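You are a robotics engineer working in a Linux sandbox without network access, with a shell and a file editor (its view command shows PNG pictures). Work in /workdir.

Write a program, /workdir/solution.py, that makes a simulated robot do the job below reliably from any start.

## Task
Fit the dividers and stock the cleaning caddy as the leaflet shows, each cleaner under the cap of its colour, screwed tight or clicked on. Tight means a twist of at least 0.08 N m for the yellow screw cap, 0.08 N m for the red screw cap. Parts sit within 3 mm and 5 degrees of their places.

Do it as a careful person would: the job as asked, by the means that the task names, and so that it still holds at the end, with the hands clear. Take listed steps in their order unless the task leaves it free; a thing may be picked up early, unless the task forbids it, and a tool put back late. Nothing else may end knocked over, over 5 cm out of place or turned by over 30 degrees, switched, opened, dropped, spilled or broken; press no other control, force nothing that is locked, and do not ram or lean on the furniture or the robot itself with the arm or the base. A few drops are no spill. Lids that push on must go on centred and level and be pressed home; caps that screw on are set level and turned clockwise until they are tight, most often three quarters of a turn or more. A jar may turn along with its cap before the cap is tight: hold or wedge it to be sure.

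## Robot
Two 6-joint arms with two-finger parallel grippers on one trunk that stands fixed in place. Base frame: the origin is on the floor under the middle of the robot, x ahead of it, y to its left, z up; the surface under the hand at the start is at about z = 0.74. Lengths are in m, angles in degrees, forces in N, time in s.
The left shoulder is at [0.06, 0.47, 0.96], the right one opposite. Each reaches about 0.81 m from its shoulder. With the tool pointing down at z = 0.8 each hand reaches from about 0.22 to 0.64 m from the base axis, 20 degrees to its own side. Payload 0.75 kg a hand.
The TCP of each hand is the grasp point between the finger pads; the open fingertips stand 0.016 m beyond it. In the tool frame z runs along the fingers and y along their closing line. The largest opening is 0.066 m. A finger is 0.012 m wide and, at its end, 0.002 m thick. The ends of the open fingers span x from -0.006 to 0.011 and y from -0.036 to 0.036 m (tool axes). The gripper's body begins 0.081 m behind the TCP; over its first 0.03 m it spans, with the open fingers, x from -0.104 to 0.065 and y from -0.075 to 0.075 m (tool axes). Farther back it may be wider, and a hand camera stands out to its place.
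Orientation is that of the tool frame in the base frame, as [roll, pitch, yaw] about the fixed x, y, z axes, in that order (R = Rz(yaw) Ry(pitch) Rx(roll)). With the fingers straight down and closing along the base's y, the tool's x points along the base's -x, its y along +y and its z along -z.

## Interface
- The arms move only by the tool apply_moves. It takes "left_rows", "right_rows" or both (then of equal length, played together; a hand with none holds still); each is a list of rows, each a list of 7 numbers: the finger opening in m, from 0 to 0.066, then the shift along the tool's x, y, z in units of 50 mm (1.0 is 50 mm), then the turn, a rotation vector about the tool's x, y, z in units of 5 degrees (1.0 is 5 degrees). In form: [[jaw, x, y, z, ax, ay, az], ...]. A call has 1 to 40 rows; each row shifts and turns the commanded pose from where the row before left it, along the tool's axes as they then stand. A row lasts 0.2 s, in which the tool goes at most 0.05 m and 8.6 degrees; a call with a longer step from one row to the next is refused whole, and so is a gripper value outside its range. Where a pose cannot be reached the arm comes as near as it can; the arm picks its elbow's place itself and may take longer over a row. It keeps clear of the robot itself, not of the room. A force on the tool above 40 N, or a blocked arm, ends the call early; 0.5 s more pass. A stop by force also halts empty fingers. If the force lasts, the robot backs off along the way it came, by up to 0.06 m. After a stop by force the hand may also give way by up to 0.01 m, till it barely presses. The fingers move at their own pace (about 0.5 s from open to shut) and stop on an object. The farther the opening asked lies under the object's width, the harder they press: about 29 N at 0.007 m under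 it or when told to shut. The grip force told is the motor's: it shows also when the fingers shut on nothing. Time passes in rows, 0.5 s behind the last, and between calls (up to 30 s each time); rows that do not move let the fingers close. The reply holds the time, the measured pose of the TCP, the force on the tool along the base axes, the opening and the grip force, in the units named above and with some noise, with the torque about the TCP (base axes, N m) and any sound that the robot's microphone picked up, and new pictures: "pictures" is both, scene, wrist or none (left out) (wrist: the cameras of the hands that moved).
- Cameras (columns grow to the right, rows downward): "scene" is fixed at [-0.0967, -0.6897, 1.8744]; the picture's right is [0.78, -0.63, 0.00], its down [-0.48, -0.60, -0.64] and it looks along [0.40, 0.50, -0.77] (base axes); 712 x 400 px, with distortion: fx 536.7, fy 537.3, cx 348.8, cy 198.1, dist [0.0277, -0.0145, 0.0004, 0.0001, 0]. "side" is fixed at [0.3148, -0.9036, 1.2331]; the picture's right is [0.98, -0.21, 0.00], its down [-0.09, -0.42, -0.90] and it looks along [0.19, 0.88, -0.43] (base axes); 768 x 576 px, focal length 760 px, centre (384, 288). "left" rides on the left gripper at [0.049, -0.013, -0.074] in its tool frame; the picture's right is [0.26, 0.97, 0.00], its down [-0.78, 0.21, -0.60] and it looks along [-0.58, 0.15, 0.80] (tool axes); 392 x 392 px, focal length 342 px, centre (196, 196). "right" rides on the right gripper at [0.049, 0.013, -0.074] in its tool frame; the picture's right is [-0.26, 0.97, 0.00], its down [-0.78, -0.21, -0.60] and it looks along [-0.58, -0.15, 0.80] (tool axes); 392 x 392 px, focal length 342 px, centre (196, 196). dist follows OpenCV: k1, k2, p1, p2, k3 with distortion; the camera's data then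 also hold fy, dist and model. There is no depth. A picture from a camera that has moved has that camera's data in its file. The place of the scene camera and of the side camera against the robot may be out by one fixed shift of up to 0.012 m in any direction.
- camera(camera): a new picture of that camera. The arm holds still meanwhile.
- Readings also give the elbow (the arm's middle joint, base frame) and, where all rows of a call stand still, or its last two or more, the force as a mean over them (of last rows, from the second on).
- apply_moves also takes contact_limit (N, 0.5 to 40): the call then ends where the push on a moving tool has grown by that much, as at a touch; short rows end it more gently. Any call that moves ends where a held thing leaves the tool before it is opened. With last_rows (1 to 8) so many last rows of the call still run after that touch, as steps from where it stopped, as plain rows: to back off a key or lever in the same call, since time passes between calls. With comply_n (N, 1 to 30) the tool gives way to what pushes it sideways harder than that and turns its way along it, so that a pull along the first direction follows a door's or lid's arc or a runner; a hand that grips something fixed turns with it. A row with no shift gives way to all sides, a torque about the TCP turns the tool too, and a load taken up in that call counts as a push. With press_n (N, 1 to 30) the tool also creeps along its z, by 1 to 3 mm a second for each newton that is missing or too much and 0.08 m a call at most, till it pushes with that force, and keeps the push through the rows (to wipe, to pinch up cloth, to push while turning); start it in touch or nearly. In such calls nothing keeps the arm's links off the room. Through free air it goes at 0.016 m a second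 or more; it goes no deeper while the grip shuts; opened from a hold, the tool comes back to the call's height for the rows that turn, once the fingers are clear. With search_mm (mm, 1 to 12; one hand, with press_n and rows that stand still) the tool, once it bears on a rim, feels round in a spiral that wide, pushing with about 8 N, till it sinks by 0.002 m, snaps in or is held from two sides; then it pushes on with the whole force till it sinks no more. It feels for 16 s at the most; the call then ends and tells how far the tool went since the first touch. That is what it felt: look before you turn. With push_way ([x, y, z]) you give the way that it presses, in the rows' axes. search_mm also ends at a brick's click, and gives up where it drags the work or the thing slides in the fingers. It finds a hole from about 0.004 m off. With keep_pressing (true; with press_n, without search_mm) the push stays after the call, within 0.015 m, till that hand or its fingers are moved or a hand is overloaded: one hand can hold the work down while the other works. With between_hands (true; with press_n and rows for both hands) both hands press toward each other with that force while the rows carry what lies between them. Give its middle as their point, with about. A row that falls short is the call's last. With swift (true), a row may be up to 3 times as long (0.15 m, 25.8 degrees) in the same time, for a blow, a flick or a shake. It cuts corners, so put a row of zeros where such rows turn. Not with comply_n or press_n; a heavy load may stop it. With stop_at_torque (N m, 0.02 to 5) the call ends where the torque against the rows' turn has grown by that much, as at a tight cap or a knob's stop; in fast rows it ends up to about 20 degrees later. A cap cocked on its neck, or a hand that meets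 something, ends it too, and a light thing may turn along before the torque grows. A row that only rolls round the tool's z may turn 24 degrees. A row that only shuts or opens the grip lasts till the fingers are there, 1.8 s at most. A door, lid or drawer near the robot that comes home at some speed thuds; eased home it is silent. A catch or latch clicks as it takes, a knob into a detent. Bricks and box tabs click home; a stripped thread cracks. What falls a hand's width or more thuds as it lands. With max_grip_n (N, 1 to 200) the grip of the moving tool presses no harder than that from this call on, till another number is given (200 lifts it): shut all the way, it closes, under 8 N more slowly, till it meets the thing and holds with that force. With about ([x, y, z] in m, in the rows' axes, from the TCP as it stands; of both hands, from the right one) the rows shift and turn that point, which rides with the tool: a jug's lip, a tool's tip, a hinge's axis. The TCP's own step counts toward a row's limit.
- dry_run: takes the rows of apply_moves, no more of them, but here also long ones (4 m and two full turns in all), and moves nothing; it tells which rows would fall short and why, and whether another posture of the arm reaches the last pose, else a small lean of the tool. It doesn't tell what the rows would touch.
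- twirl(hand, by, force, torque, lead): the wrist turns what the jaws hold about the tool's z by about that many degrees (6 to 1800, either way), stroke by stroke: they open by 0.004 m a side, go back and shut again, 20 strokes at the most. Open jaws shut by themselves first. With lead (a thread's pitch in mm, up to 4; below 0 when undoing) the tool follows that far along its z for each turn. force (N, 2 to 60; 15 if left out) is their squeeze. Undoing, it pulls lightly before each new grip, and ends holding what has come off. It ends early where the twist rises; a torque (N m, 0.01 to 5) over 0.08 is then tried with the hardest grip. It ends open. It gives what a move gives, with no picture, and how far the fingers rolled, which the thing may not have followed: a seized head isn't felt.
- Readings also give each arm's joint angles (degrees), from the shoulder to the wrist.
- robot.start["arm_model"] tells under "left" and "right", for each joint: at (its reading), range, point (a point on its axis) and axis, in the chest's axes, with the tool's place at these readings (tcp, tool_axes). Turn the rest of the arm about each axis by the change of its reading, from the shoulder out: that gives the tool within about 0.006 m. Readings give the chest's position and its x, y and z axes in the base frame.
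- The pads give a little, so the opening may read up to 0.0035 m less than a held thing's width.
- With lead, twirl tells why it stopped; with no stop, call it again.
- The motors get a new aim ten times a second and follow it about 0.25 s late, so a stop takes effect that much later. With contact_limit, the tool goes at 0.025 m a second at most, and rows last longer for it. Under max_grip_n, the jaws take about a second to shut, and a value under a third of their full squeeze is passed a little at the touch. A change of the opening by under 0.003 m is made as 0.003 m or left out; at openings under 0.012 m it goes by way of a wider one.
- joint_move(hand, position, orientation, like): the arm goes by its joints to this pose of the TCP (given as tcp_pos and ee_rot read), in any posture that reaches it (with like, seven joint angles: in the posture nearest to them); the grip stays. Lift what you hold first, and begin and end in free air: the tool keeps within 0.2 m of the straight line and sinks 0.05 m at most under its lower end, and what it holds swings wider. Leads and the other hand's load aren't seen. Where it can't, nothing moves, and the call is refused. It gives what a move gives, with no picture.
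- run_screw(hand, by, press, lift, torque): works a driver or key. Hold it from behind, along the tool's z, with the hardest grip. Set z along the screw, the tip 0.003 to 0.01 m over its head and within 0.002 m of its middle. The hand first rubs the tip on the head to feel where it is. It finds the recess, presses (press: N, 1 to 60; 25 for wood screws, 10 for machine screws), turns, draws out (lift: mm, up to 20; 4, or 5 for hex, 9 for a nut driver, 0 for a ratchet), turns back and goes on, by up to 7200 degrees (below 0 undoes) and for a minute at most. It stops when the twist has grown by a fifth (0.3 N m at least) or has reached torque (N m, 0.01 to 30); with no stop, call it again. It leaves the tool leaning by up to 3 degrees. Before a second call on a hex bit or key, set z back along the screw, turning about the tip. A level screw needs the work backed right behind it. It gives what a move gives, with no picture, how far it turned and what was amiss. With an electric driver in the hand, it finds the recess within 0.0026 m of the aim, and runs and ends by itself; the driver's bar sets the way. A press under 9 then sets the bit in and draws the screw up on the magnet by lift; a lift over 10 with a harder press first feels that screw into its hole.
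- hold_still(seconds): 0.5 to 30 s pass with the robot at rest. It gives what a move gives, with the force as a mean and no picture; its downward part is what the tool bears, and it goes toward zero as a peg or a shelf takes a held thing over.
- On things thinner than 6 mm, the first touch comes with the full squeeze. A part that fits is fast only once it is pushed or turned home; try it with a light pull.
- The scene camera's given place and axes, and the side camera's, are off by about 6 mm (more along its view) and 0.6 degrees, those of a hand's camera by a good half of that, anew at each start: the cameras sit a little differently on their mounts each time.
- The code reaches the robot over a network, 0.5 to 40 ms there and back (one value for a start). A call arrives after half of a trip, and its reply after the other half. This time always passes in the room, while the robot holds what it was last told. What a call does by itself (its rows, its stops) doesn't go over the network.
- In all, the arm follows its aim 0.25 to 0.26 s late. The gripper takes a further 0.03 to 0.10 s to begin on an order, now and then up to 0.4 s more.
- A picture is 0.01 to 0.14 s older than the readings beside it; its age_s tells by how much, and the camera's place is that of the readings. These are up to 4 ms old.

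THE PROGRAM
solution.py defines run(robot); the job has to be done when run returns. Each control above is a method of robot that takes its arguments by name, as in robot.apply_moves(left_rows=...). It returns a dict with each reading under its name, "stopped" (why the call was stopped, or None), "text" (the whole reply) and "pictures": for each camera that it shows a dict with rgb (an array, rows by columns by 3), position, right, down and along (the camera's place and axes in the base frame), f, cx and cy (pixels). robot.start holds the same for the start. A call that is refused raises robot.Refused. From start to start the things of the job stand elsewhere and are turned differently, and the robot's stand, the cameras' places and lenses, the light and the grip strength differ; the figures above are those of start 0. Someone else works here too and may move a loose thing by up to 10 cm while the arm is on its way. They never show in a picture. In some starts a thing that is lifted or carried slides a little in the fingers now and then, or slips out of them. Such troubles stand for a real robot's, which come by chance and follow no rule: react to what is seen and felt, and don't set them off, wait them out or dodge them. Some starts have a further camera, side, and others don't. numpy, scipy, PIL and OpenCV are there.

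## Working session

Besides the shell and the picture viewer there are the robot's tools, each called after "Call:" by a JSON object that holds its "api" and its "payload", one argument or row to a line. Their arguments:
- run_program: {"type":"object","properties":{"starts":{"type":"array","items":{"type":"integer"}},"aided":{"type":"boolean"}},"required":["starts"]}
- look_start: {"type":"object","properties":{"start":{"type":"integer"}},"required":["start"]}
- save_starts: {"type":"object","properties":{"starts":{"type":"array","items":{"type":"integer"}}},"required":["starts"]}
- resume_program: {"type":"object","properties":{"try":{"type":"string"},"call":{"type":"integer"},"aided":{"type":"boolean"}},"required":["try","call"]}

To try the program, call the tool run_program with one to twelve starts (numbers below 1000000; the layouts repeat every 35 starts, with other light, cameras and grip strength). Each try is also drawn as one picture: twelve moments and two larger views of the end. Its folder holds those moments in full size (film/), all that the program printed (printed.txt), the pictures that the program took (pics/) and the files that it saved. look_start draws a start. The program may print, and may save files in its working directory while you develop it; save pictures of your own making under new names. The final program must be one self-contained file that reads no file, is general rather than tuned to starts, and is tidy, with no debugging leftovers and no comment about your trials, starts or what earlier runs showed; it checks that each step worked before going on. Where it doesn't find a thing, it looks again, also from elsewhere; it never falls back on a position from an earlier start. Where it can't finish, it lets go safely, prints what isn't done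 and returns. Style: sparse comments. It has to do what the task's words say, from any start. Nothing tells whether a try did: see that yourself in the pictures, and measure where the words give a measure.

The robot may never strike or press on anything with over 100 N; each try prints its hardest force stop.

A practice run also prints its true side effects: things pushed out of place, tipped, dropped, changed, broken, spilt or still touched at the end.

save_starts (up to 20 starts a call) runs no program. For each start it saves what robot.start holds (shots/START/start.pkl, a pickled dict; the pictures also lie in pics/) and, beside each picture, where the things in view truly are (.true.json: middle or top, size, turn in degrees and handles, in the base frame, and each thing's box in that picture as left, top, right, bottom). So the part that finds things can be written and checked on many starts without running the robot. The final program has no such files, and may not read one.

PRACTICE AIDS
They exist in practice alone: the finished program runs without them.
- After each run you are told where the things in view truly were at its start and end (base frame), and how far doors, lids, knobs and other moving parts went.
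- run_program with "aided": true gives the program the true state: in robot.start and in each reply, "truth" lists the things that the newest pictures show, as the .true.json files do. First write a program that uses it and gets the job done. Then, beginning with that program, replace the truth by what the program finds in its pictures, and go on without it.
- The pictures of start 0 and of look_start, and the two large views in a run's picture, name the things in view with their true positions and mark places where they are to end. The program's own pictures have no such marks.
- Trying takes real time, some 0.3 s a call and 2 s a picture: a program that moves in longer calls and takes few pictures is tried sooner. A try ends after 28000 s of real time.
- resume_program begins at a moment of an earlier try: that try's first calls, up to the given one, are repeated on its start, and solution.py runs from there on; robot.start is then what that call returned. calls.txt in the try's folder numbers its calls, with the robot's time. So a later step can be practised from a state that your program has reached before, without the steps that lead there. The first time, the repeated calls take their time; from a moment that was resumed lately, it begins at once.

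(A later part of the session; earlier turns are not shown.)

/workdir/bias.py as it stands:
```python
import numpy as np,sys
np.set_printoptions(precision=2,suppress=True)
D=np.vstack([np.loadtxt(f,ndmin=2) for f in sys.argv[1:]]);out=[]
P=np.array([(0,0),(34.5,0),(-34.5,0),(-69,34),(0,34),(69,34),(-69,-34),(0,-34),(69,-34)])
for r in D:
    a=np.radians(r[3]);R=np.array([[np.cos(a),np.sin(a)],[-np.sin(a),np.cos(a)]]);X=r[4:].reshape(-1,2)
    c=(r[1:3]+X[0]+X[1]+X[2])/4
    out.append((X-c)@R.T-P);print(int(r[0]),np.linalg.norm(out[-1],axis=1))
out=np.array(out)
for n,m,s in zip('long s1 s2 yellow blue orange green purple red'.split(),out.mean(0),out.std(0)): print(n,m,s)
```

Call:
{"api": "run_program", "payload": {
  "starts": [6001,6002,6003,6004,6005,6006,6007,6008,6009,6010,6011,6012]
}}

```text
start 6001: the program ran to its end; ended at 1085 s after 694 calls; force stops 0; side effects: none; picture: runs/052_start6001/film.png
truly, at the start (base frame, m): cleaning caddy middle [0.52, -0.143, 0.771], turned -175.0 degrees; long divider middle [0.668, 0.17, 0.772], turned -90.0 degrees; short divider middle [0.628, 0.17, 0.772], turned -90.0 degrees; short divider middle [0.588, 0.17, 0.772], turned -90.0 degrees; yellow bottle middle [0.492, -0.455, 0.8], turned -90.0 degrees; blue can middle [0.492, -0.295, 0.807], turned -90.0 degrees; orange can middle [0.588, -0.375, 0.807], turned -90.0 degrees; green shaker middle [0.588, -0.455, 0.792], turned -90.0 degrees; purple shaker middle [0.588, -0.295, 0.792], turned -90.0 degrees; red bottle middle [0.492, -0.375, 0.8], turned -90.0 degrees; yellow screw cap middle [0.439, 0.185, 0.753], turned -148.0 degrees; blue spray cap middle [0.526, 0.092, 0.76], turned -90.0 degrees; orange spray cap middle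 [0.448, 0.248, 0.76], turned -90.0 degrees; green shaker lid middle [0.526, 0.17, 0.751], turned -90.0 degrees; purple shaker lid middle [0.448, 0.092, 0.751], turned -90.0 degrees; red screw cap middle [0.526, 0.248, 0.753], turned -90.0 degrees
truly, at the end (base frame, m): cleaning caddy middle [0.305, 0.027, 0.771], turned -93.0 degrees; long divider middle [0.306, 0.027, 0.772], turned -93.0 degrees; short divider middle [0.304, -0.007, 0.772], turned -3.0 degrees; short divider middle [0.307, 0.061, 0.772], turned 177.0 degrees; yellow bottle middle [0.342, 0.095, 0.8], turned -92.0 degrees; blue can middle [0.339, 0.026, 0.807], turned -92.0 degrees; orange can middle [0.335, -0.044, 0.807], turned -90.0 degrees; green shaker middle [0.274, 0.098, 0.792], turned -91.0 degrees; purple shaker middle [0.271, 0.03, 0.792], turned -91.0 degrees; red bottle middle [0.267, -0.039, 0.8], turned -94.0 degrees; yellow screw cap middle [0.342, 0.095, 0.852], turned 153.0 degrees; blue spray cap middle [0.339, 0.026, 0.86], turned -90.0 degrees; orange spray cap middle [0.335, -0.044, 0.86], turned -104.0 degrees; green shaker lid middle [0.274, 0.098, 0.838], turned -88.0 degrees; purple shaker lid middle [0.271, 0.03, 0.838], turned -48.0 degrees; red screw cap middle [0.267, -0.039, 0.852], turned 18.0 degrees
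trouble: the long divider does not go down
trouble: the purple cap is not where it was
the caddy is stocked

start 6002: the program ran to its end; ended at 1133 s after 774 calls; force stops 0; side effects: none; picture: runs/052_start6002/film.png
truly, at the start (base frame, m): cleaning caddy middle [0.467, -0.075, 0.771], turned -172.0 degrees; long divider middle [0.668, 0.17, 0.772], turned -90.0 degrees; short divider middle [0.628, 0.17, 0.772], turned -90.0 degrees; short divider middle [0.588, 0.17, 0.772], turned -90.0 degrees; yellow bottle middle [0.492, -0.455, 0.8], turned -90.0 degrees; blue can middle [0.492, -0.295, 0.807], turned -90.0 degrees; orange can middle [0.588, -0.375, 0.807], turned -90.0 degrees; green shaker middle [0.588, -0.455, 0.792], turned -90.0 degrees; purple shaker middle [0.588, -0.295, 0.792], turned -90.0 degrees; red bottle middle [0.492, -0.375, 0.8], turned -90.0 degrees; yellow screw cap middle [0.448, 0.17, 0.753], turned -90.0 degrees; blue spray cap middle [0.526, 0.092, 0.76], turned -90.0 degrees; orange spray cap middle [0.464, 0.324, 0.756], turned -11.0 degrees; green shaker lid middle [0.526, 0.17, 0.751], turned -90.0 degrees; purple shaker lid middle [0.448, 0.092, 0.751], turned -90.0 degrees; red screw cap middle [0.526, 0.248, 0.753], turned -90.0 degrees
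truly, at the end (base frame, m): cleaning caddy middle [0.292, 0.041, 0.771], turned -90.0 degrees; long divider middle [0.292, 0.041, 0.772], turned -90.0 degrees; short divider middle [0.292, 0.007, 0.772], turned -180.0 degrees; short divider middle [0.292, 0.075, 0.772], turned -180.0 degrees; yellow bottle middle [0.326, 0.11, 0.8], turned -91.0 degrees; blue can middle [0.326, 0.04, 0.807], turned -88.0 degrees; orange can middle [0.327, -0.029, 0.807], turned -90.0 degrees; green shaker middle [0.257, 0.11, 0.792], turned -91.0 degrees; purple shaker middle [0.258, 0.04, 0.792], turned -90.0 degrees; red bottle middle [0.258, -0.029, 0.8], turned -88.0 degrees; yellow screw cap middle [0.326, 0.11, 0.852], turned -104.0 degrees; blue spray cap middle [0.326, 0.04, 0.86], turned -87.0 degrees; orange spray cap middle [0.327, -0.029, 0.86], turned -12.0 degrees; green shaker lid middle [0.257, 0.11, 0.838], turned -87.0 degrees; purple shaker lid middle [0.258, 0.04, 0.838], turned -90.0 degrees; red screw cap middle [0.258, -0.029, 0.852], turned 6.0 degrees
trouble: the orange cap does not come over its place
the caddy is stocked

start 6003: the program ran to its end; ended at 1111 s after 736 calls; force stops 0; side effects: none; picture: runs/052_start6003/film.png
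truly, at the start (base frame, m): cleaning caddy middle [0.446, -0.108, 0.771], turned 85.0 degrees; long divider middle [0.668, 0.17, 0.772], turned -90.0 degrees; short divider middle [0.628, 0.17, 0.772], turned -90.0 degrees; short divider middle [0.588, 0.17, 0.772], turned -90.0 degrees; yellow bottle middle [0.492, -0.455, 0.8], turned -90.0 degrees; blue can middle [0.492, -0.295, 0.807], turned -90.0 degrees; orange can middle [0.588, -0.375, 0.807], turned -90.0 degrees; green shaker middle [0.588, -0.455, 0.792], turned -90.0 degrees; purple shaker middle [0.588, -0.295, 0.792], turned -90.0 degrees; red bottle middle [0.492, -0.375, 0.8], turned -90.0 degrees; yellow screw cap middle [0.462, 0.159, 0.753], turned -101.0 degrees; blue spray cap middle [0.526, 0.092, 0.76], turned -90.0 degrees; orange spray cap middle [0.397, 0.338, 0.756], turned -41.0 degrees; green shaker lid middle [0.526, 0.17, 0.751], turned -90.0 degrees; purple shaker lid middle [0.448, 0.092, 0.751], turned -90.0 degrees; red screw cap middle [0.526, 0.248, 0.753], turned -90.0 degrees
truly, at the end (base frame, m): cleaning caddy middle [0.298, 0.03, 0.771], turned -91.0 degrees; long divider middle [0.298, 0.03, 0.772], turned -91.0 degrees; short divider middle [0.297, -0.004, 0.772], turned 179.0 degrees; short divider middle [0.298, 0.065, 0.772], turned 179.0 degrees; yellow bottle middle [0.332, 0.098, 0.8], turned -91.0 degrees; blue can middle [0.333, 0.031, 0.807], turned -89.0 degrees; orange can middle [0.332, -0.039, 0.807], turned -93.0 degrees; green shaker middle [0.264, 0.101, 0.792], turned -87.0 degrees; purple shaker middle [0.263, 0.032, 0.792], turned -90.0 degrees; red bottle middle [0.264, -0.037, 0.8], turned -91.0 degrees; yellow screw cap middle [0.332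, 0.098, 0.852], turned -72.0 degrees; blue spray cap middle [0.333, 0.031, 0.86], turned -90.0 degrees; orange spray cap middle [0.332, -0.039, 0.86], turned 0.0 degrees; green shaker lid middle [0.264, 0.101, 0.838], turned -88.0 degrees; purple shaker lid middle [0.263, 0.032, 0.838], turned -90.0 degrees; red screw cap middle [0.264, -0.037, 0.852], turned 4.0 degrees
trouble: the long divider does not come over its place
trouble: the yellow bottle does not go down
the caddy is stocked

start 6004: the program ran to its end; ended at 1028 s after 661 calls; force stops 0; side effects: none; picture: runs/052_start6004/film.png
truly, at the start (base frame, m): cleaning caddy middle [0.442, -0.112, 0.771], turned 17.0 degrees; long divider middle [0.668, 0.17, 0.772], turned -90.0 degrees; short divider middle [0.628, 0.17, 0.772], turned -90.0 degrees; short divider middle [0.588, 0.17, 0.772], turned -90.0 degrees; yellow bottle middle [0.492, -0.455, 0.8], turned -90.0 degrees; blue can middle [0.492, -0.295, 0.807], turned -90.0 degrees; orange can middle [0.588, -0.375, 0.807], turned -90.0 degrees; green shaker middle [0.588, -0.455, 0.792], turned -90.0 degrees; purple shaker middle [0.588, -0.295, 0.792], turned -90.0 degrees; red bottle middle [0.492, -0.375, 0.8], turned -90.0 degrees; yellow screw cap middle [0.465, 0.327, 0.749], turned 145.0 degrees; blue spray cap middle [0.526, 0.092, 0.76], turned -90.0 degrees; orange spray cap middle [0.445, 0.176, 0.76], turned -159.0 degrees; green shaker lid middle [0.526, 0.17, 0.751], turned -90.0 degrees; purple shaker lid middle [0.448, 0.092, 0.751], turned -90.0 degrees; red screw cap middle [0.526, 0.248, 0.753], turned -90.0 degrees
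truly, at the end (base frame, m): cleaning caddy middle [0.299, 0.048, 0.771], turned -92.0 degrees; long divider middle [0.3, 0.047, 0.772], turned -92.0 degrees; short divider middle [0.298, 0.014, 0.772], turned 178.0 degrees; short divider middle [0.301, 0.082, 0.772], turned -2.0 degrees; yellow bottle middle [0.335, 0.116, 0.8], turned -92.0 degrees; blue can middle [0.333, 0.048, 0.807], turned -86.0 degrees; orange can middle [0.332, -0.023, 0.807], turned -89.0 degrees; green shaker middle [0.268, 0.117, 0.792], turned -91.0 degrees; purple shaker middle [0.265, 0.049, 0.792], turned -89.0 degrees; red bottle middle [0.263, -0.019, 0.8], turned -92.0 degrees; yellow screw cap middle [0.335, 0.116, 0.852], turned 168.0 degrees; blue spray cap middle [0.333, 0.048, 0.86], turned -91.0 degrees; orange spray cap middle [0.332, -0.023, 0.86], turned -160.0 degrees; green shaker lid middle [0.268, 0.117, 0.838], turned -91.0 degrees; purple shaker lid middle [0.265, 0.049, 0.838], turned -83.0 degrees; red screw cap middle [0.263, -0.019, 0.852], turned 6.0 degrees
trouble: the short divider 1 does not come over its place
trouble: stopped on the way: stopped in row 3 (right hand): the held thing left the tool; the commanded pose is now the measured one
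the blue can slipped out
trouble: stopped on the way: stopped in row 3 (right hand): the held thing left the tool; the commanded pose is now the measured one
the blue can slipped out
the caddy is stocked

start 6005: the program ran to its end; ended at 1075 s after 693 calls; force stops 0; side effects: none; picture: runs/052_start6005/film.png
truly, at the start (base frame, m): cleaning caddy middle [0.548, -0.123, 0.771], turned -16.0 degrees; long divider middle [0.668, 0.12, 0.772], turned -90.0 degrees; short divider middle [0.628, 0.12, 0.772], turned -90.0 degrees; short divider middle [0.588, 0.12, 0.772], turned -90.0 degrees; yellow bottle middle [0.477, -0.502, 0.8], turned -91.0 degrees; blue can middle [0.479, -0.342, 0.807], turned -91.0 degrees; orange can middle [0.574, -0.423, 0.807], turned -91.0 degrees; green shaker middle [0.572, -0.503, 0.792], turned -91.0 degrees; purple shaker middle [0.575, -0.343, 0.792], turned -91.0 degrees; red bottle middle [0.478, -0.422, 0.8], turned -91.0 degrees; yellow screw cap middle [0.456, 0.111, 0.753], turned 73.0 degrees; blue spray cap middle [0.526, 0.042, 0.76], turned -90.0 degrees; orange spray cap middle [0.448, 0.198, 0.76], turned -90.0 degrees; green shaker lid middle [0.526, 0.12, 0.751], turned -90.0 degrees; purple shaker lid middle [0.448, 0.042, 0.751], turned -90.0 degrees; red screw cap middle [0.526, 0.198, 0.753], turned -90.0 degrees
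truly, at the end (base frame, m): cleaning caddy middle [0.307, 0.027, 0.771], turned -91.0 degrees; long divider middle [0.307, 0.027, 0.772], turned -91.0 degrees; short divider middle [0.306, -0.007, 0.772], turned 179.0 degrees; short divider middle [0.307, 0.061, 0.772], turned 179.0 degrees; yellow bottle middle [0.342, 0.095, 0.8], turned -91.0 degrees; blue can middle [0.34, 0.026, 0.807], turned -90.0 degrees; orange can middle [0.338, -0.042, 0.807], turned -92.0 degrees; green shaker middle [0.273, 0.096, 0.792], turned -91.0 degrees; purple shaker middle [0.274, 0.027, 0.792], turned -94.0 degrees; red bottle middle [0.271, -0.041, 0.8], turned -91.0 degrees; yellow screw cap middle [0.342, 0.095, 0.852], turned 100.0 degrees; blue spray cap middle [0.34, 0.026, 0.86], turned -88.0 degrees; orange spray cap middle [0.338, -0.042, 0.86], turned -104.0 degrees; green shaker lid middle [0.273, 0.096, 0.838], turned -88.0 degrees; purple shaker lid middle [0.274, 0.027, 0.838], turned -89.0 degrees; red screw cap middle [0.271, -0.041, 0.852], turned 6.0 degrees
trouble: the long divider does not go down
trouble: the red cap does not sit level on the red bottle
the caddy is stocked

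start 6006: the program ran to its end; ended at 948 s after 575 calls; force stops 0; side effects: none; picture: runs/052_start6006/film.png
truly, at the start (base frame, m): cleaning caddy middle [0.484, -0.049, 0.771], turned 175.0 degrees; long divider middle [0.668, 0.17, 0.772], turned -90.0 degrees; short divider middle [0.628, 0.17, 0.772], turned -90.0 degrees; short divider middle [0.588, 0.17, 0.772], turned -90.0 degrees; yellow bottle middle [0.482, -0.449, 0.8], turned -91.0 degrees; blue can middle [0.485, -0.289, 0.807], turned -91.0 degrees; orange can middle [0.58, -0.371, 0.807], turned -91.0 degrees; green shaker middle [0.578, -0.451, 0.792], turned -91.0 degrees; purple shaker middle [0.581, -0.291, 0.792], turned -91.0 degrees; red bottle middle [0.484, -0.369, 0.8], turned -91.0 degrees; yellow screw cap middle [0.439, 0.338, 0.749], turned -34.0 degrees; blue spray cap middle [0.526, 0.092, 0.76], turned -90.0 degrees; orange spray cap middle [0.461, 0.258, 0.76], turned 14.0 degrees; green shaker lid middle [0.526, 0.17, 0.751], turned -90.0 degrees; purple shaker lid middle [0.448, 0.092, 0.751], turned -90.0 degrees; red screw cap middle [0.526, 0.248, 0.753], turned -90.0 degrees
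truly, at the end (base frame, m): cleaning caddy middle [0.296, 0.039, 0.771], turned -89.0 degrees; long divider middle [0.297, 0.039, 0.772], turned -89.0 degrees; short divider middle [0.297, 0.004, 0.772], turned -179.0 degrees; short divider middle [0.296, 0.074, 0.772], turned -179.0 degrees; yellow bottle middle [0.329, 0.108, 0.8], turned -89.0 degrees; blue can middle [0.331, 0.039, 0.807], turned -92.0 degrees; orange can middle [0.331, -0.03, 0.807], turned -91.0 degrees; green shaker middle [0.263, 0.107, 0.792], turned -92.0 degrees; purple shaker middle [0.262, 0.039, 0.792], turned -91.0 degrees; red bottle middle [0.263, -0.032, 0.8], turned -90.0 degrees; yellow screw cap middle [0.329, 0.108, 0.852], turned -38.0 degrees; blue spray cap middle [0.331, 0.039, 0.86], turned -90.0 degrees; orange spray cap middle [0.331, -0.03, 0.86], turned 16.0 degrees; green shaker lid middle [0.263, 0.107, 0.838], turned -88.0 degrees; purple shaker lid middle [0.262, 0.039, 0.838], turned -91.0 degrees; red screw cap middle [0.263, -0.032, 0.852], turned -11.0 degrees
the caddy is stocked

start 6007: the program ran to its end; ended at 1090 s after 697 calls; force stops 0; side effects: none; picture: runs/052_start6007/film.png
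truly, at the start (base frame, m): cleaning caddy middle [0.559, -0.096, 0.771], turned 4.0 degrees; long divider middle [0.668, 0.17, 0.772], turned -90.0 degrees; short divider middle [0.628, 0.17, 0.772], turned -90.0 degrees; short divider middle [0.588, 0.17, 0.772], turned -90.0 degrees; yellow bottle middle [0.492, -0.455, 0.8], turned -90.0 degrees; blue can middle [0.492, -0.295, 0.807], turned -90.0 degrees; orange can middle [0.588, -0.375, 0.807], turned -90.0 degrees; green shaker middle [0.588, -0.455, 0.792], turned -90.0 degrees; purple shaker middle [0.588, -0.295, 0.792], turned -90.0 degrees; red bottle middle [0.492, -0.375, 0.8], turned -90.0 degrees; yellow screw cap middle [0.448, 0.17, 0.753], turned -90.0 degrees; blue spray cap middle [0.526, 0.092, 0.76], turned -90.0 degrees; orange spray cap middle [0.442, 0.234, 0.76], turned -95.0 degrees; green shaker lid middle [0.526, 0.17, 0.751], turned -90.0 degrees; purple shaker lid middle [0.448, 0.092, 0.751], turned -90.0 degrees; red screw cap middle [0.526, 0.248, 0.753], turned -90.0 degrees
truly, at the end (base frame, m): cleaning caddy middle [0.298, 0.023, 0.771], turned -92.0 degrees; long divider middle [0.299, 0.024, 0.772], turned -92.0 degrees; short divider middle [0.297, -0.011, 0.772], turned 178.0 degrees; short divider middle [0.299, 0.058, 0.772], turned 178.0 degrees; yellow bottle middle [0.334, 0.092, 0.8], turned -92.0 degrees; blue can middle [0.333, 0.023, 0.807], turned -89.0 degrees; orange can middle [0.331, -0.046, 0.807], turned -91.0 degrees; green shaker middle [0.266, 0.094, 0.792], turned -88.0 degrees; purple shaker middle [0.265, 0.025, 0.792], turned -92.0 degrees; red bottle middle [0.263, -0.045, 0.8], turned -92.0 degrees; yellow screw cap middle [0.334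, 0.092, 0.852], turned -77.0 degrees; blue spray cap middle [0.333, 0.023, 0.86], turned -84.0 degrees; orange spray cap middle [0.331, -0.046, 0.86], turned -110.0 degrees; green shaker lid middle [0.266, 0.094, 0.838], turned -89.0 degrees; purple shaker lid middle [0.265, 0.025, 0.838], turned -89.0 degrees; red screw cap middle [0.263, -0.045, 0.852], turned 21.0 degrees
trouble: the long divider does not go down
trouble: the long divider is not down in its place
trouble: stopped on the way: stopped in row 3 (right hand): the held thing left the tool; the commanded pose is now the measured one
the orange can slipped out
the caddy is stocked

start 6008: the program ran to its end; ended at 991 s after 633 calls; force stops 0; side effects: none; picture: runs/052_start6008/film.png
truly, at the start (base frame, m): cleaning caddy middle [0.54, -0.116, 0.771], turned -169.0 degrees; long divider middle [0.668, 0.17, 0.772], turned -90.0 degrees; short divider middle [0.628, 0.17, 0.772], turned -90.0 degrees; short divider middle [0.588, 0.17, 0.772], turned -90.0 degrees; yellow bottle middle [0.478, -0.448, 0.8], turned -88.0 degrees; blue can middle [0.474, -0.288, 0.807], turned -88.0 degrees; orange can middle [0.572, -0.365, 0.807], turned -88.0 degrees; green shaker middle [0.574, -0.445, 0.792], turned -88.0 degrees; purple shaker middle [0.57, -0.285, 0.792], turned -88.0 degrees; red bottle middle [0.476, -0.368, 0.8], turned -88.0 degrees; yellow screw cap middle [0.452, 0.187, 0.753], turned -23.0 degrees; blue spray cap middle [0.526, 0.092, 0.76], turned -90.0 degrees; orange spray cap middle [0.448, 0.248, 0.76], turned -90.0 degrees; green shaker lid middle [0.526, 0.17, 0.751], turned -90.0 degrees; purple shaker lid middle [0.448, 0.092, 0.751],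 turned -90.0 degrees; red screw cap middle [0.526, 0.248, 0.753], turned -90.0 degrees
truly, at the end (base frame, m): cleaning caddy middle [0.298, 0.032, 0.771], turned -89.0 degrees; long divider middle [0.298, 0.033, 0.772], turned -89.0 degrees; short divider middle [0.298, -0.002, 0.772], turned -179.0 degrees; short divider middle [0.297, 0.067, 0.772], turned -179.0 degrees; yellow bottle middle [0.329, 0.102, 0.8], turned -90.0 degrees; blue can middle [0.332, 0.034, 0.807], turned -92.0 degrees; orange can middle [0.332, -0.035, 0.807], turned -91.0 degrees; green shaker middle [0.262, 0.102, 0.792], turned -89.0 degrees; purple shaker middle [0.264, 0.032, 0.792], turned -92.0 degrees; red bottle middle [0.265, -0.037, 0.8], turned -90.0 degrees; yellow screw cap middle [0.329, 0.102, 0.852], turned -3.0 degrees; blue spray cap middle [0.332, 0.034, 0.86], turned -92.0 degrees; orange spray cap middle [0.332, -0.035, 0.86], turned -93.0 degrees; green shaker lid middle [0.262, 0.102, 0.838], turned -94.0 degrees; purple shaker lid middle [0.264, 0.032, 0.838], turned -77.0 degrees; red screw cap middle [0.265, -0.037, 0.852], turned 19.0 degrees
the caddy is stocked

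start 6009: the program ran to its end; ended at 1051 s after 737 calls; force stops 0; side effects: none; picture: runs/052_start6009/film.png
truly, at the start (base frame, m): cleaning caddy middle [0.509, -0.106, 0.771], turned -95.0 degrees; long divider middle [0.668, 0.17, 0.772], turned -90.0 degrees; short divider middle [0.628, 0.17, 0.772], turned -90.0 degrees; short divider middle [0.588, 0.17, 0.772], turned -90.0 degrees; yellow bottle middle [0.492, -0.455, 0.8], turned -90.0 degrees; blue can middle [0.492, -0.295, 0.807], turned -90.0 degrees; orange can middle [0.588, -0.375, 0.807], turned -90.0 degrees; green shaker middle [0.588, -0.455, 0.792], turned -90.0 degrees; purple shaker middle [0.588, -0.295, 0.792], turned -90.0 degrees; red bottle middle [0.492, -0.375, 0.8], turned -90.0 degrees; yellow screw cap middle [0.438, 0.24, 0.753], turned 38.0 degrees; blue spray cap middle [0.526, 0.092, 0.76], turned -90.0 degrees; orange spray cap middle [0.44, 0.33, 0.756], turned -147.0 degrees; green shaker lid middle [0.526, 0.17, 0.751], turned -90.0 degrees; purple shaker lid middle [0.448, 0.092, 0.751], turned -90.0 degrees; red screw cap middle [0.526, 0.248, 0.753], turned -90.0 degrees
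truly, at the end (base frame, m): cleaning caddy middle [0.295, 0.042, 0.771], turned -91.0 degrees; long divider middle [0.295, 0.042, 0.772], turned -91.0 degrees; short divider middle [0.295, 0.008, 0.772], turned 179.0 degrees; short divider middle [0.295, 0.076, 0.772], turned 179.0 degrees; yellow bottle middle [0.33, 0.111, 0.8], turned -91.0 degrees; blue can middle [0.329, 0.043, 0.807], turned -90.0 degrees; orange can middle [0.328, -0.026, 0.807], turned -91.0 degrees; green shaker middle [0.262, 0.113, 0.792], turned -92.0 degrees; purple shaker middle [0.261, 0.044, 0.792], turned -92.0 degrees; red bottle middle [0.26, -0.026, 0.8], turned -91.0 degrees; yellow screw cap middle [0.33, 0.111, 0.852], turned 19.0 degrees; blue spray cap middle [0.329, 0.043, 0.86], turned -89.0 degrees; orange spray cap middle [0.328, -0.026, 0.86], turned -147.0 degrees; green shaker lid middle [0.262, 0.113, 0.838], turned -91.0 degrees; purple shaker lid middle [0.261, 0.044, 0.838], turned -90.0 degrees; red screw cap middle [0.26, -0.026, 0.852], turned 5.0 degrees
the caddy is stocked

start 6010: the program ran to its end; ended at 1295 s after 849 calls; force stops 0; side effects: none; picture: runs/052_start6010/film.png
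truly, at the start (base frame, m): cleaning caddy middle [0.515, -0.082, 0.771], turned -162.0 degrees; long divider middle [0.718, 0.17, 0.772], turned -90.0 degrees; short divider middle [0.678, 0.17, 0.772], turned -90.0 degrees; short divider middle [0.638, 0.17, 0.772], turned -90.0 degrees; yellow bottle middle [0.542, -0.455, 0.8], turned -90.0 degrees; blue can middle [0.542, -0.295, 0.807], turned -90.0 degrees; orange can middle [0.638, -0.375, 0.807], turned -90.0 degrees; green shaker middle [0.638, -0.455, 0.792], turned -90.0 degrees; purple shaker middle [0.638, -0.295, 0.792], turned -90.0 degrees; red bottle middle [0.542, -0.375, 0.8], turned -90.0 degrees; yellow screw cap middle [0.498, 0.17, 0.753], turned -90.0 degrees; blue spray cap middle [0.576, 0.092, 0.76], turned -90.0 degrees; orange spray cap middle [0.498, 0.248, 0.76], turned -90.0 degrees; green shaker lid middle [0.576, 0.17, 0.751], turned -90.0 degrees; purple shaker lid middle [0.498, 0.092, 0.751], turned -90.0 degrees; red screw cap middle [0.576, 0.248, 0.753], turned -90.0 degrees
truly, at the end (base frame, m): cleaning caddy middle [0.303, 0.021, 0.771], turned -95.0 degrees; long divider middle [0.303, 0.021, 0.772], turned -95.0 degrees; short divider middle [0.3, -0.013, 0.772], turned 175.0 degrees; short divider middle [0.306, 0.055, 0.772], turned 175.0 degrees; yellow bottle middle [0.342, 0.087, 0.8], turned -94.0 degrees; blue can middle [0.339, 0.017, 0.807], turned -96.0 degrees; orange can middle [0.331, -0.049, 0.807], turned -93.0 degrees; green shaker middle [0.275, 0.093, 0.792], turned -94.0 degrees; purple shaker middle [0.27, 0.025, 0.792], turned -95.0 degrees; red bottle middle [0.264, -0.044, 0.8], turned -96.0 degrees; yellow screw cap middle [0.342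, 0.087, 0.852], turned -111.0 degrees; blue spray cap middle [0.339, 0.017, 0.86], turned -90.0 degrees; orange spray cap middle [0.331, -0.049, 0.86], turned -120.0 degrees; green shaker lid middle [0.275, 0.093, 0.838], turned -88.0 degrees; purple shaker lid middle [0.27, 0.025, 0.838], turned -57.0 degrees; red screw cap middle [0.264, -0.044, 0.852], turned -7.0 degrees
trouble: the short divider 2 does not go down
trouble: the fingers have lost the yellow cap
the caddy is stocked

start 6011: the program ran to its end; ended at 1431 s after 1023 calls; force stops 6, the hardest at 43 N; side effects: none; picture: runs/052_start6011/film.png
truly, at the start (base frame, m): cleaning caddy middle [0.553, -0.112, 0.771], turned -14.0 degrees; long divider middle [0.668, 0.17, 0.772], turned -90.0 degrees; short divider middle [0.628, 0.17, 0.772], turned -90.0 degrees; short divider middle [0.588, 0.17, 0.772], turned -90.0 degrees; yellow bottle middle [0.492, -0.455, 0.8], turned -90.0 degrees; blue can middle [0.492, -0.295, 0.807], turned -90.0 degrees; orange can middle [0.588, -0.375, 0.807], turned -90.0 degrees; green shaker middle [0.588, -0.455, 0.792], turned -90.0 degrees; purple shaker middle [0.588, -0.295, 0.792], turned -90.0 degrees; red bottle middle [0.492, -0.375, 0.8], turned -90.0 degrees; yellow screw cap middle [0.451, 0.337, 0.749], turned 144.0 degrees; blue spray cap middle [0.526, 0.092, 0.76], turned -90.0 degrees; orange spray cap middle [0.448, 0.23, 0.76], turned -94.0 degrees; green shaker lid middle [0.526, 0.17, 0.751], turned -90.0 degrees; purple shaker lid middle [0.448, 0.092, 0.751], turned -90.0 degrees; red screw cap middle [0.526, 0.248, 0.753], turned -90.0 degrees
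truly, at the end (base frame, m): cleaning caddy middle [0.298, 0.035, 0.771], turned -90.0 degrees; long divider middle [0.299, 0.035, 0.772], turned -90.0 degrees; short divider middle [0.298, 0.0, 0.772], turned 180.0 degrees; short divider middle [0.299, 0.069, 0.772], turned 179.0 degrees; yellow bottle middle [0.332, 0.104, 0.8], turned -91.0 degrees; blue can middle [0.333, 0.035, 0.807], turned -93.0 degrees; orange can middle [0.332, -0.034, 0.807], turned -92.0 degrees; green shaker middle [0.263, 0.11, 0.792], turned -86.0 degrees; purple shaker middle [0.265, 0.035, 0.792], turned -92.0 degrees; red bottle middle [0.264, -0.035, 0.8], turned -91.0 degrees; yellow screw cap middle [0.332, 0.104, 0.852], turned 177.0 degrees; blue spray cap middle [0.333, 0.035, 0.86], turned -90.0 degrees; orange spray cap middle [0.332, -0.034, 0.86], turned -89.0 degrees; green shaker lid middle [0.263, 0.11, 0.838], turned -86.0 degrees; purple shaker lid middle [0.265, 0.035, 0.838], turned -92.0 degrees; red screw cap middle [0.264, -0.035, 0.852], turned 18.0 degrees
trouble: the long divider does not go down
trouble: the fingers have lost the yellow cap
trouble: stopped on the way: stopped in row 8 (left hand): the force on the tool passed its limit at 40 N (the readings are from after the stop); the commanded pose is now the measured one
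trouble: stopped on the way: stopped in row 6 (left hand): the force on the tool passed its limit at 41 N (the readings are from after the stop); the commanded pose is now the measured one
trouble: stopped on the way: stopped in row 8 (left hand): the force on the tool passed its limit at 40 N (the readings are from after the stop); the commanded pose is now the measured one
trouble: the green cap does not click on
trouble: stopped on the way: stopped in row 7 (left hand): the force on the tool passed its limit at 41 N (the readings are from after the stop); the commanded pose is now the measured one
trouble: stopped on the way: stopped in row 5 (left hand): the force on the tool passed its limit at 42 N (the readings are from after the stop); the commanded pose is now the measured one
trouble: the green cap does not click on
trouble: the green cap does not click on
trouble: stopped on the way: stopped in row 7 (left hand): the force on the tool passed its limit at 43 N (the readings are from after the stop); the commanded pose is now the measured one
not done: close the green shaker

start 6012: the program ran to its end; ended at 1191 s after 805 calls; force stops 0; side effects: none; picture: runs/052_start6012/film.png
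truly, at the start (base frame, m): cleaning caddy middle [0.504, -0.113, 0.771], turned 165.0 degrees; long divider middle [0.718, 0.17, 0.772], turned -90.0 degrees; short divider middle [0.678, 0.17, 0.772], turned -90.0 degrees; short divider middle [0.638, 0.17, 0.772], turned -90.0 degrees; yellow bottle middle [0.535, -0.449, 0.8], turned -92.0 degrees; blue can middle [0.539, -0.289, 0.807], turned -92.0 degrees; orange can middle [0.633, -0.371, 0.807], turned -92.0 degrees; green shaker middle [0.631, -0.451, 0.792], turned -92.0 degrees; purple shaker middle [0.635, -0.291, 0.792], turned -92.0 degrees; red bottle middle [0.537, -0.369, 0.8], turned -92.0 degrees; yellow screw cap middle [0.466, 0.334, 0.749], turned -10.0 degrees; blue spray cap middle [0.576, 0.092, 0.76], turned -90.0 degrees; orange spray cap middle [0.498, 0.209, 0.76], turned -173.0 degrees; green shaker lid middle [0.576, 0.17, 0.751], turned -90.0 degrees; purple shaker lid middle [0.498, 0.092, 0.751], turned -90.0 degrees; red screw cap middle [0.576, 0.248, 0.753], turned -90.0 degrees
truly, at the end (base frame, m): cleaning caddy middle [0.296, 0.035, 0.771], turned -91.0 degrees; long divider middle [0.296, 0.035, 0.772], turned -91.0 degrees; short divider middle [0.295, 0.001, 0.772], turned 179.0 degrees; short divider middle [0.296, 0.069, 0.772], turned 179.0 degrees; yellow bottle middle [0.33, 0.103, 0.8], turned -91.0 degrees; blue can middle [0.331, 0.034, 0.807], turned -92.0 degrees; orange can middle [0.329, -0.033, 0.807], turned -92.0 degrees; green shaker middle [0.262, 0.105, 0.792], turned -96.0 degrees; purple shaker middle [0.262, 0.036, 0.792], turned -91.0 degrees; red bottle middle [0.261, -0.033, 0.8], turned -91.0 degrees; yellow screw cap middle [0.33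, 0.103, 0.852], turned -5.0 degrees; blue spray cap middle [0.331, 0.034, 0.86], turned -86.0 degrees; orange spray cap middle [0.329, -0.033, 0.86], turned 162.0 degrees; green shaker lid middle [0.262, 0.105, 0.838], turned -89.0 degrees; purple shaker lid middle [0.262, 0.036, 0.838], turned -101.0 degrees; red screw cap middle [0.261, -0.033, 0.852], turned -1.0 degrees
the caddy is stocked
```

```bash
cd /workdir; ls runs/052_start6011 runs/052_start6011/pics | head -30; wc runs/052_start6011/calls.txt; grep -n -i "snap\|stop\|heard" runs/052_start6011/calls.txt | cut -c1-220 | head -60; sed -n 1,5p runs/052_start6011/calls.txt | cut -c1-300
```

```text
runs/052_start6011:
calls.txt
film
film.png
pics
printed.txt
solution.py

runs/052_start6011/pics:
000_left.json
000_left.png
000_right.json
000_right.png
000_scene.json
000_scene.png
000_side.json
000_side.png
002_left.json
002_left.png
003_right.json
003_right.png
005_left.json
005_left.png
006_right.json
006_right.png
009_left.json
009_left.png
010_right.json
010_right.png
012_left.json
 1023  4092 22898 runs/052_start6011/calls.txt
1 1.6 s apply_moves
2 1.6 s camera
3 1.6 s camera
4 3.9 s apply_moves
5 3.9 s camera
```

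```bash
cd /workdir && cat > ends/052.txt <<'E'
6001 305 27 -93 306 27 304 -7 307 61 342 95 339 26 335 -44 274 98 271 30 267 -39
6002 292 41 -90 292 41 292 7 292 75 326 110 326 40 327 -29 257 110 258 40 258 -29
6003 298 30 -91 298 30 297 -4 298 65 332 98 333 31 332 -39 264 101 263 32 264 -37
6004 299 48 -92 300 47 298 14 301 82 335 116 333 48 332 -23 268 117 265 49 263 -19
6005 307 27 -91 307 27 306 -7 307 61 342 95 340 26 338 -42 273 96 274 27 271 -41
6006 296 39 -89 297 39 297 4 296 74 329 108 331 39 331 -30 263 107 262 39 263 -32
6007 298 23 -92 299 24 297 -11 299 58 334 92 333 23 331 -46 266 94 265 25 263 -45
6008 298 32 -89 298 33 298 -2 297 67 329 102 332 34 332 -35 262 102 264 32 265 -37
6009 295 42 -91 295 42 295 8 295 76 330 111 329 43 328 -26 262 113 261 44 260 -26
6010 303 21 -95 303 21 300 -13 306 55 342 87 339 17 331 -49 275 93 270 25 264 -44
6011 298 35 -90 299 35 298 0 299 69 332 104 333 35 332 -34 263 110 265 35 264 -35
6012 296 35 -91 296 35 295 1 296 69 330 103 331 34 329 -33 262 105 262 36 261 -33
E
python3 bias.py ends/052.txt; cat src/e_arm.py
```

```text
6001 [0.5  0.55 0.55 1.38 0.9  0.9  1.2  1.34 1.46]
6002 [0.   0.5  0.5  0.   1.   1.41 1.   1.   1.  ]
6003 [0.35 0.29 0.43 1.15 1.84 1.5  1.51 1.38 1.85]
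6004 [0.9  0.79 0.37 1.01 1.51 1.11 0.9  0.52 1.03]
6005 [0.25 0.52 0.61 0.4  0.85 1.65 1.12 1.38 0.68]
6006 [0.5  0.52 0.52 0.65 0.78 0.92 1.74 0.78 1.58]
6007 [0.9  0.05 0.45 0.97 1.03 1.34 0.77 0.79 1.35]
6008 [0.56 0.35 0.15 1.54 0.94 1.31 1.23 0.26 0.09]
6009 [0.   0.78 0.78 0.64 1.59 1.6  1.43 1.41 0.44]
6010 [0.   0.37 0.37 0.91 2.37 1.71 0.33 1.35 1.18]
6011 [0.56 0.56 0.56 0.56 0.56 0.56 6.43 0.56 0.9 ]
6012 [0.25 0.52 0.61 1.03 1.32 1.65 1.05 0.47 0.6 ]
long [-0.03  0.31] [0.31 0.23]
s1 [-0.25 -0.08] [0.35 0.28]
s2 [ 0.21 -0.13] [0.32 0.31]
yellow [-0.07 -0.66] [0.49 0.46]
blue [-0.31  0.41] [0.89 0.82]
orange [-0.43  0.05] [0.88 0.92]
green [-0.77 -0.53] [1.78 0.8 ]
purple [-0.42  0.11] [0.7  0.61]
red [-0.13  0.1 ] [0.85 0.72]
UPPER, FORE, HAND, CROOK = 0.3, 0.3, 0.1997, 0.06
LOWEST = np.array([-170, -60, 27, -150, 14, -168]) * DEG
HIGHEST = np.array([170, 66, 150, 150, 120, 168]) * DEG
FRICTION = np.array([0.15, 0.9, 0.6, 0.2, 0.3, 0.15]) * DEG
LEVERS = np.array([0.55, 0.55, 0.4, 0.25, 0.25, 0.25])
STIFFNESS = np.array([43, 265, 227, 10.4, 37, 10.4])
ARM_ERRORS = np.r_[np.array([1.5, 1.5, 1.5, 3, 3, 3]) * DEG, spread(4, 4, 0.5, 0.5)]
WOBBLE = spread(1.35, 1.35, 0.27, 0.27)
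MOUNT_ERRORS = spread(3, 3, 0.4, 0.4)


def about(axis, angle):
    return rot(np.eye(3)[axis] * angle)


def pointing(yaw, lean=0.0, roll=0.0):
    """Tool axes, fingers down: lean swings them toward yaw, about their closing line; roll swings them leftward."""
    return about(2, yaw) @ about(0, roll) @ about(1, -lean) @ np.diag([-1.0, 1, -1])


class Arm:
    """One arm: its kinematics, the errors of its readings, and the aim that its motors hold."""

    def __init__(self, belief, name, start):
        self.belief, self.name, self.side = belief, name, 1 if name == "right" else -1
        self.shoulder = np.round(np.add(start["chest position"], start["arm_model"][name]["point"][1]), 3)
        self.errors, self.sag = np.zeros(18), np.zeros(6)
        self.slots = belief.enrol(self, np.r_[ARM_ERRORS, WOBBLE])
        self.read, self.held, self.gripped = self.reading(start), None, 0.0
        self.sense(start)
        self.aim, self.jaw = self.read, self.width
        self.mount = inv(self.read) @ camera_pose(start["pictures"][name])
        self.gains = np.ones(3, np.float32)
        self.camera = Node(belief, name + " camera", pose=self.mount, parent=self, sigmas=MOUNT_ERRORS)
        self.fingers = Node(belief, name + " fingers", pose=np.eye(4), parent=self)

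    def reading(self, reply):
        turn = Rotation.from_euler("xyz", reply[self.name + "_ee_rot"], degrees=True)
        return frame(reply[self.name + "_tcp_pos"], turn.as_matrix())

    def sense(self, reply):
        self.q = np.radians(reply[self.name + "_joint angles"])[[0, 1, 3, 4, 5, 6]]
        self.width, self.force = reply[self.name + "_grip_width"], np.array(reply[self.name + "_contact_force"])
        self.stands_at(self.reading(reply))

    def stands_at(self, read):
        keep = self.likeness(read)
        self.errors[12:] *= keep
        self.belief.fade(self.slots[12:], keep, WOBBLE * np.sqrt(1 - keep ** 2) * (1.4 if self.held else 1))
        self.belief.fade(self.slots[:6], 1, np.full(6, 0.03 * DEG) * np.sqrt(1 - keep ** 2))
        q = self.solve(read)
        self.read, self.q = read, self.q if q is None else q

    def slipped(self):
        return self.held is not None and self.width < max(self.gripped - 4.5 * MM, 0.8 * MM)

    def took(self, pic):
        self.stands_at(pic.given @ inv(self.mount))

    def likeness(self, T):
        d = gap(self.read, T)
        return np.exp(-(norm(d[:3]) + 0.2 * norm(d[3:])) / 0.25)

    def chain(self, q):
        """The tool's pose, and a point and the axis of each joint."""
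        s = self.side
        waist = about(2, s * q[0])
        upper = waist @ about(1, q[1])
        fore = upper @ about(1, q[2] - np.pi / 2)
        rolled = fore @ about(0, s * q[3])
        hand = rolled @ about(1, q[4]) @ about(0, s * q[5])
        elbow = self.shoulder + upper @ (CROOK, 0, UPPER)
        wrist = elbow + FORE * fore[:, 0]
        points = np.array([self.shoulder, self.shoulder, elbow, wrist, wrist, wrist])
        axes = np.array([s * UP, waist[:, 1], waist[:, 1], s * fore[:, 0], rolled[:, 1], s * hand[:, 0]])
        return frame(wrist + HAND * hand[:, 0], hand @ about(1, np.pi / 2)), points, axes

    def solve(self, T):
        w = T[:3, 3] - HAND * T[:3, 2] - self.shoulder
        d, upper, crook = norm(w), np.hypot(CROOK, UPPER), np.arctan2(CROOK, UPPER)
        if not 0.1 < d < upper + FORE:
            return None
        waist = np.arctan2(w[1], w[0])
        shoulder = np.arccos(w[2] / d) - np.arccos((upper ** 2 + d * d - FORE ** 2) / (2 * upper * d)) - crook
        elbow = np.pi - np.arccos((upper ** 2 + FORE ** 2 - d * d) / (2 * upper * FORE)) + crook
        M = (about(2, waist) @ about(1, shoulder + elbow - np.pi / 2)).T @ T[:3, :3] @ about(1, -np.pi / 2)
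        return np.array([self.side * waist, shoulder, elbow, self.side * np.arctan2(M[1, 0], -M[2, 0]),
                         np.arccos(np.clip(M[0, 0], -1, 1)), self.side * np.arctan2(M[0, 1], M[0, 2])])

    def stand(self):
        return nudge(frame(self.shoulder), self.errors[6:12]) @ frame(-self.shoulder)

    def reached(self, q):
        return nudge(self.stand() @ self.chain(q + self.errors[:6])[0], self.errors[12:])

    def where(self):
        return self.reached(self.q)

    def joints(self, T, margin=0.0):
        """The joint readings at which the tool truly is at T, or None if that is out of range."""
        q = self.solve(inv(self.stand()) @ nudge(T, -self.errors[12:] * self.likeness(T)))
        if q is None:
            return None
        q = q - self.errors[:6]
        return q if (q > LOWEST + margin).all() and (q < HIGHEST - margin / 2).all() else None

    def jacobian(self):
        T, points, axes = self.chain(self.q + self.errors[:6])
        J = np.zeros((6, len(self.belief.P)))
        J[:, self.slots] = np.hstack([np.vstack([np.cross(points, axes).T, axes.T]),
                                      lever(np.eye(3), self.shoulder), lever(np.eye(3), T[:3, 3])])
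        return J

    def correct(self, change):
        self.errors += change

    def rest(self, q):
        """The middle of the band, about their aim, in which friction lets the joints come to rest."""
        out = np.hypot(*(self.chain(q)[1][3] - self.shoulder)[:2])
        return np.array([0, 1.15 * out, -0.27, 0, 0.17, 0]) * DEG + self.sag

    def rows(self, path):
        """Rows that lead the joints along a path; the aim runs ahead of them by their friction."""
        rows, last, self.way = [], self.q, np.zeros(6)
        for q in path:
            self.way = np.clip(self.way + (q - last) / (0.1 * DEG), -1, 1)
            aim = self.chain(np.maximum(q - self.rest(q) + self.way * FRICTION, LOWEST - 3 * DEG))[0]
            step = inv(self.aim) @ aim
            shift, turn = step[:3, 3], rotvec(step[:3, :3])
            # the shoulder lags if it has to lift a stretched arm fast
            lifting = (last[1] - q[1]) / np.interp(last[1], (0, 45 * DEG), (4.5 * DEG, 2.3 * DEG))
            parts = int(max(norm(shift) / 0.048, norm(turn) / (8.3 * DEG), lifting)) + 1
            for k in range(parts):
                rows.append([self.jaw, *(rot(-turn * k / parts) @ shift / parts / 0.05), *(turn / parts / (5 * DEG))])
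            self.aim, last = aim, q
        return rows

    def give(self, q, point, force):
        """How far each joint's aim has to lead for a point of the tool to push with this force."""
        T, points, axes = self.chain(q)
        return np.cross(axes, carry(T, point) - points) @ force / STIFFNESS

    def learn(self, before):
        """Follow the band's middle from where the joints came to rest after a free move."""
        aimed = self.solve(self.aim)
        if aimed is not None:
            off = wrap(self.q - aimed) - self.rest(self.q)
            moved = (self.q - before) * np.sign(self.way) > 0.15 * DEG
            beyond = off - np.clip(off, -FRICTION - 0.1 * DEG, FRICTION + 0.1 * DEG)
            change = np.where(moved, 0.3 * (off + np.sign(self.way) * FRICTION - beyond), 0) + beyond
            self.sag = np.clip(self.sag + change, -FRICTION - 0.4 * DEG, FRICTION + 0.4 * DEG)
```

```bash
cd /workdir && awk '{printf "%s:%s ", $1, substr($4,1,2)} NR%20==0{print ""}' runs/052_start6011/calls.txt | sed -n '24,46p'; ls runs/052_start6011/pics/*.png | sed 's/.*\///' | awk -F_ '$1+0>=560 && $1+0<=830' | tr '\n' ' '; cat mont.py
```

```text
461:ap 462:ca 463:ca 464:ap 465:ca 466:ap 467:ap 468:ap 469:ap 470:ap 471:ap 472:ca 473:ca 474:ap 475:ap 476:ca 477:ca 478:ap 479:ap 480:ca 
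481:ca 482:ap 483:ap 484:ca 485:ca 486:ap 487:ap 488:ap 489:ap 490:ca 491:ca 492:ap 493:ca 494:ap 495:ap 496:ap 497:ap 498:ap 499:ap 500:ca 
501:ca 502:ap 503:ap 504:ca 505:ca 506:ap 507:ap 508:ap 509:ap 510:ca 511:ca 512:ap 513:ca 514:ap 515:ap 516:ap 517:ap 518:ap 519:ap 520:ca 
521:ca 522:ap 523:ap 524:ca 525:ca 526:ap 527:ca 528:ca 529:ap 530:ap 531:ap 532:ca 533:ca 534:ap 535:ap 536:ap 537:ap 538:ap 539:ca 540:ca 
541:ap 542:ap 543:ca 544:ap 545:ap 546:ap 547:ap 548:ap 549:ap 550:ca 551:ca 552:ap 553:ca 554:ca 555:ap 556:ap 557:ap 558:ap 559:ca 560:ca 
561:ap 562:ca 563:ap 564:ap 565:ap 566:ap 567:ap 568:ap 569:ca 570:ca 571:ap 572:ap 573:ap 574:ca 575:ca 576:ap 577:ca 578:ca 579:ap 580:ap 
581:ap 582:ca 583:ca 584:ap 585:ap 586:ap 587:ap 588:ap 589:ap 590:ap 591:ca 592:ca 593:ap 594:ca 595:ap 596:ap 597:ap 598:ap 599:ap 600:ap 
601:ca 602:ca 603:ap 604:ap 605:ap 606:ap 607:ca 608:ca 609:ap 610:ca 611:ap 612:ap 613:ap 614:ap 615:ap 616:ap 617:ap 618:ca 619:ca 620:ap 
621:ap 622:ap 623:ca 624:ca 625:ap 626:ca 627:ca 628:ap 629:ap 630:ap 631:ca 632:ca 633:ap 634:ap 635:ap 636:ap 637:ap 638:ap 639:ap 640:ap 
641:ap 642:ap 643:jo 644:ap 645:ap 646:ap 647:jo 648:ap 649:ap 650:ap 651:ca 652:ap 653:ap 654:ca 655:ca 656:ca 657:ap 658:ap 659:ap 660:ap 
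661:ap 662:ap 663:ap 664:ap 665:ap 666:ap 667:ap 668:jo 669:ap 670:ap 671:ap 672:jo 673:ap 674:ap 675:ap 676:ca 677:ap 678:ap 679:ca 680:ca 
681:ca 682:ap 683:ap 684:ap 685:ap 686:ap 687:ap 688:ap 689:ap 690:jo 691:ap 692:ap 693:ap 694:jo 695:ap 696:ap 697:ap 698:ca 699:ap 700:ap 
701:ca 702:ca 703:ca 704:ap 705:ap 706:ap 707:ap 708:ap 709:ap 710:ap 711:ap 712:ap 713:ca 714:ca 715:ap 716:ap 717:jo 718:ap 719:ap 720:ap 
721:jo 722:ap 723:ap 724:ap 725:ca 726:ap 727:ap 728:ca 729:ca 730:ca 731:ap 732:ap 733:ap 734:ap 735:ap 736:ap 737:ap 738:ap 739:ap 740:ap 
741:jo 742:ap 743:ap 744:ap 745:jo 746:ap 747:ap 748:ap 749:ca 750:ap 751:ap 752:ca 753:ca 754:ca 755:ap 756:ap 757:ap 758:ap 759:ap 760:ap 
761:ap 762:ap 763:ap 764:jo 765:ap 766:ap 767:ap 768:jo 769:ap 770:ap 771:ap 772:ca 773:ap 774:ap 775:ca 776:ca 777:ca 778:ap 779:ap 780:ap 
781:ap 782:ap 783:ap 784:ap 785:ap 786:ap 787:ap 788:ap 789:ap 790:ca 791:ca 792:ap 793:ap 794:jo 795:ap 796:ap 797:ap 798:jo 799:ap 800:ap 
801:ap 802:ca 803:ap 804:ap 805:ca 806:ca 807:ca 808:ap 809:ap 810:ap 811:ap 812:ap 813:ap 814:ap 815:ap 816:ap 817:ca 818:ca 819:ap 820:ap 
821:jo 822:ap 823:ap 824:ap 825:jo 826:ap 827:ap 828:ap 829:ca 830:ap 831:ap 832:ca 833:ca 834:ca 835:ap 836:ap 837:ap 838:ap 839:ap 840:ap 
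841:ap 842:ap 843:jo 844:ap 845:ap 846:ap 847:jo 848:ap 849:ap 850:ca 851:ap 852:ap 853:ap 854:ap 855:ap 856:ap 857:ca 858:ca 859:ap 860:ca 
861:ca 862:ap 863:ca 864:ca 865:ap 866:ap 867:ap 868:ca 869:ca 870:ap 871:ap 872:ap 873:ap 874:ap 875:ap 876:ap 877:ap 878:ap 879:ca 880:ca 
881:ap 882:ca 883:ap 884:ap 885:ap 886:ap 887:ap 888:ap 889:ca 890:ca 891:ap 892:ap 893:ca 894:ca 895:ap 896:ap 897:ca 898:ca 899:ap 900:ap 
901:ca 902:ca 903:ap 904:ap 905:ap 906:ap 907:ca 908:ca 909:ap 910:ca 911:ap 912:ap 913:ap 914:ap 915:ap 916:ap 917:ap 918:ca 919:ca 920:ap 
560_left.png 568_left.png 569_right.png 572_left.png 573_right.png 575_left.png 576_right.png 580_right.png 581_left.png 587_right.png 588_left.png 591_left.png 598_left.png 599_right.png 601_left.png 602_right.png 607_left.png 608_right.png 610_left.png 618_left.png 619_right.png 623_left.png 624_right.png 626_left.png 627_right.png 631_right.png 632_left.png 640_right.png 641_left.png 643_left.png 651_left.png 652_right.png 657_left.png 658_right.png 660_left.png 668_left.png 669_right.png 673_left.png 674_right.png 676_left.png 677_right.png 681_right.png 682_left.png 702_right.png 705_left.png 706_right.png 707_left.png 728_right.png 731_left.png 732_right.png 733_left.png 750_right.png 753_left.png 754_right.png 755_left.png 766_right.png 767_left.png 778_right.png 781_left.png 782_right.png 783_left.png 802_right.png 805_left.png 806_right.png 807_left.png 826_right.png 829_left.png 830_right.png import sys
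from PIL import Image, ImageDraw
def mont(files,out,cols=3,scale=1.0,crop=None):
    ims=[f if isinstance(f,Image.Image) else Image.open(f).convert('RGB') for f in files]
    if crop: ims=[i.crop(crop) for i in ims]
    ims=[i.resize((int(i.width*scale),int(i.height*scale)),Image.BICUBIC) for i in ims]
    w=max(i.width for i in ims);h=max(i.height for i in ims)
    W=Image.new('RGB',(w*min(cols,len(ims)),h*((len(ims)+cols-1)//cols)))
    for k,(i,f) in enumerate(zip(ims,files)):
        if isinstance(f,str): ImageDraw.Draw(i).text((3,3),f.split('/')[-1],fill=(255,0,255))
        W.paste(i,(w*(k%cols),h*(k//cols)))
    W.save(out)
if __name__=='__main__':
    import glob
    d=sys.argv[1];cols=int(sys.argv[2]);sc=float(sys.argv[3])
    fs=[f for a in sys.argv[4:] for f in sorted(glob.glob(f'{d}/pics/{a}*.png'))]
    mont(fs,'v/m.png',cols,sc)
```

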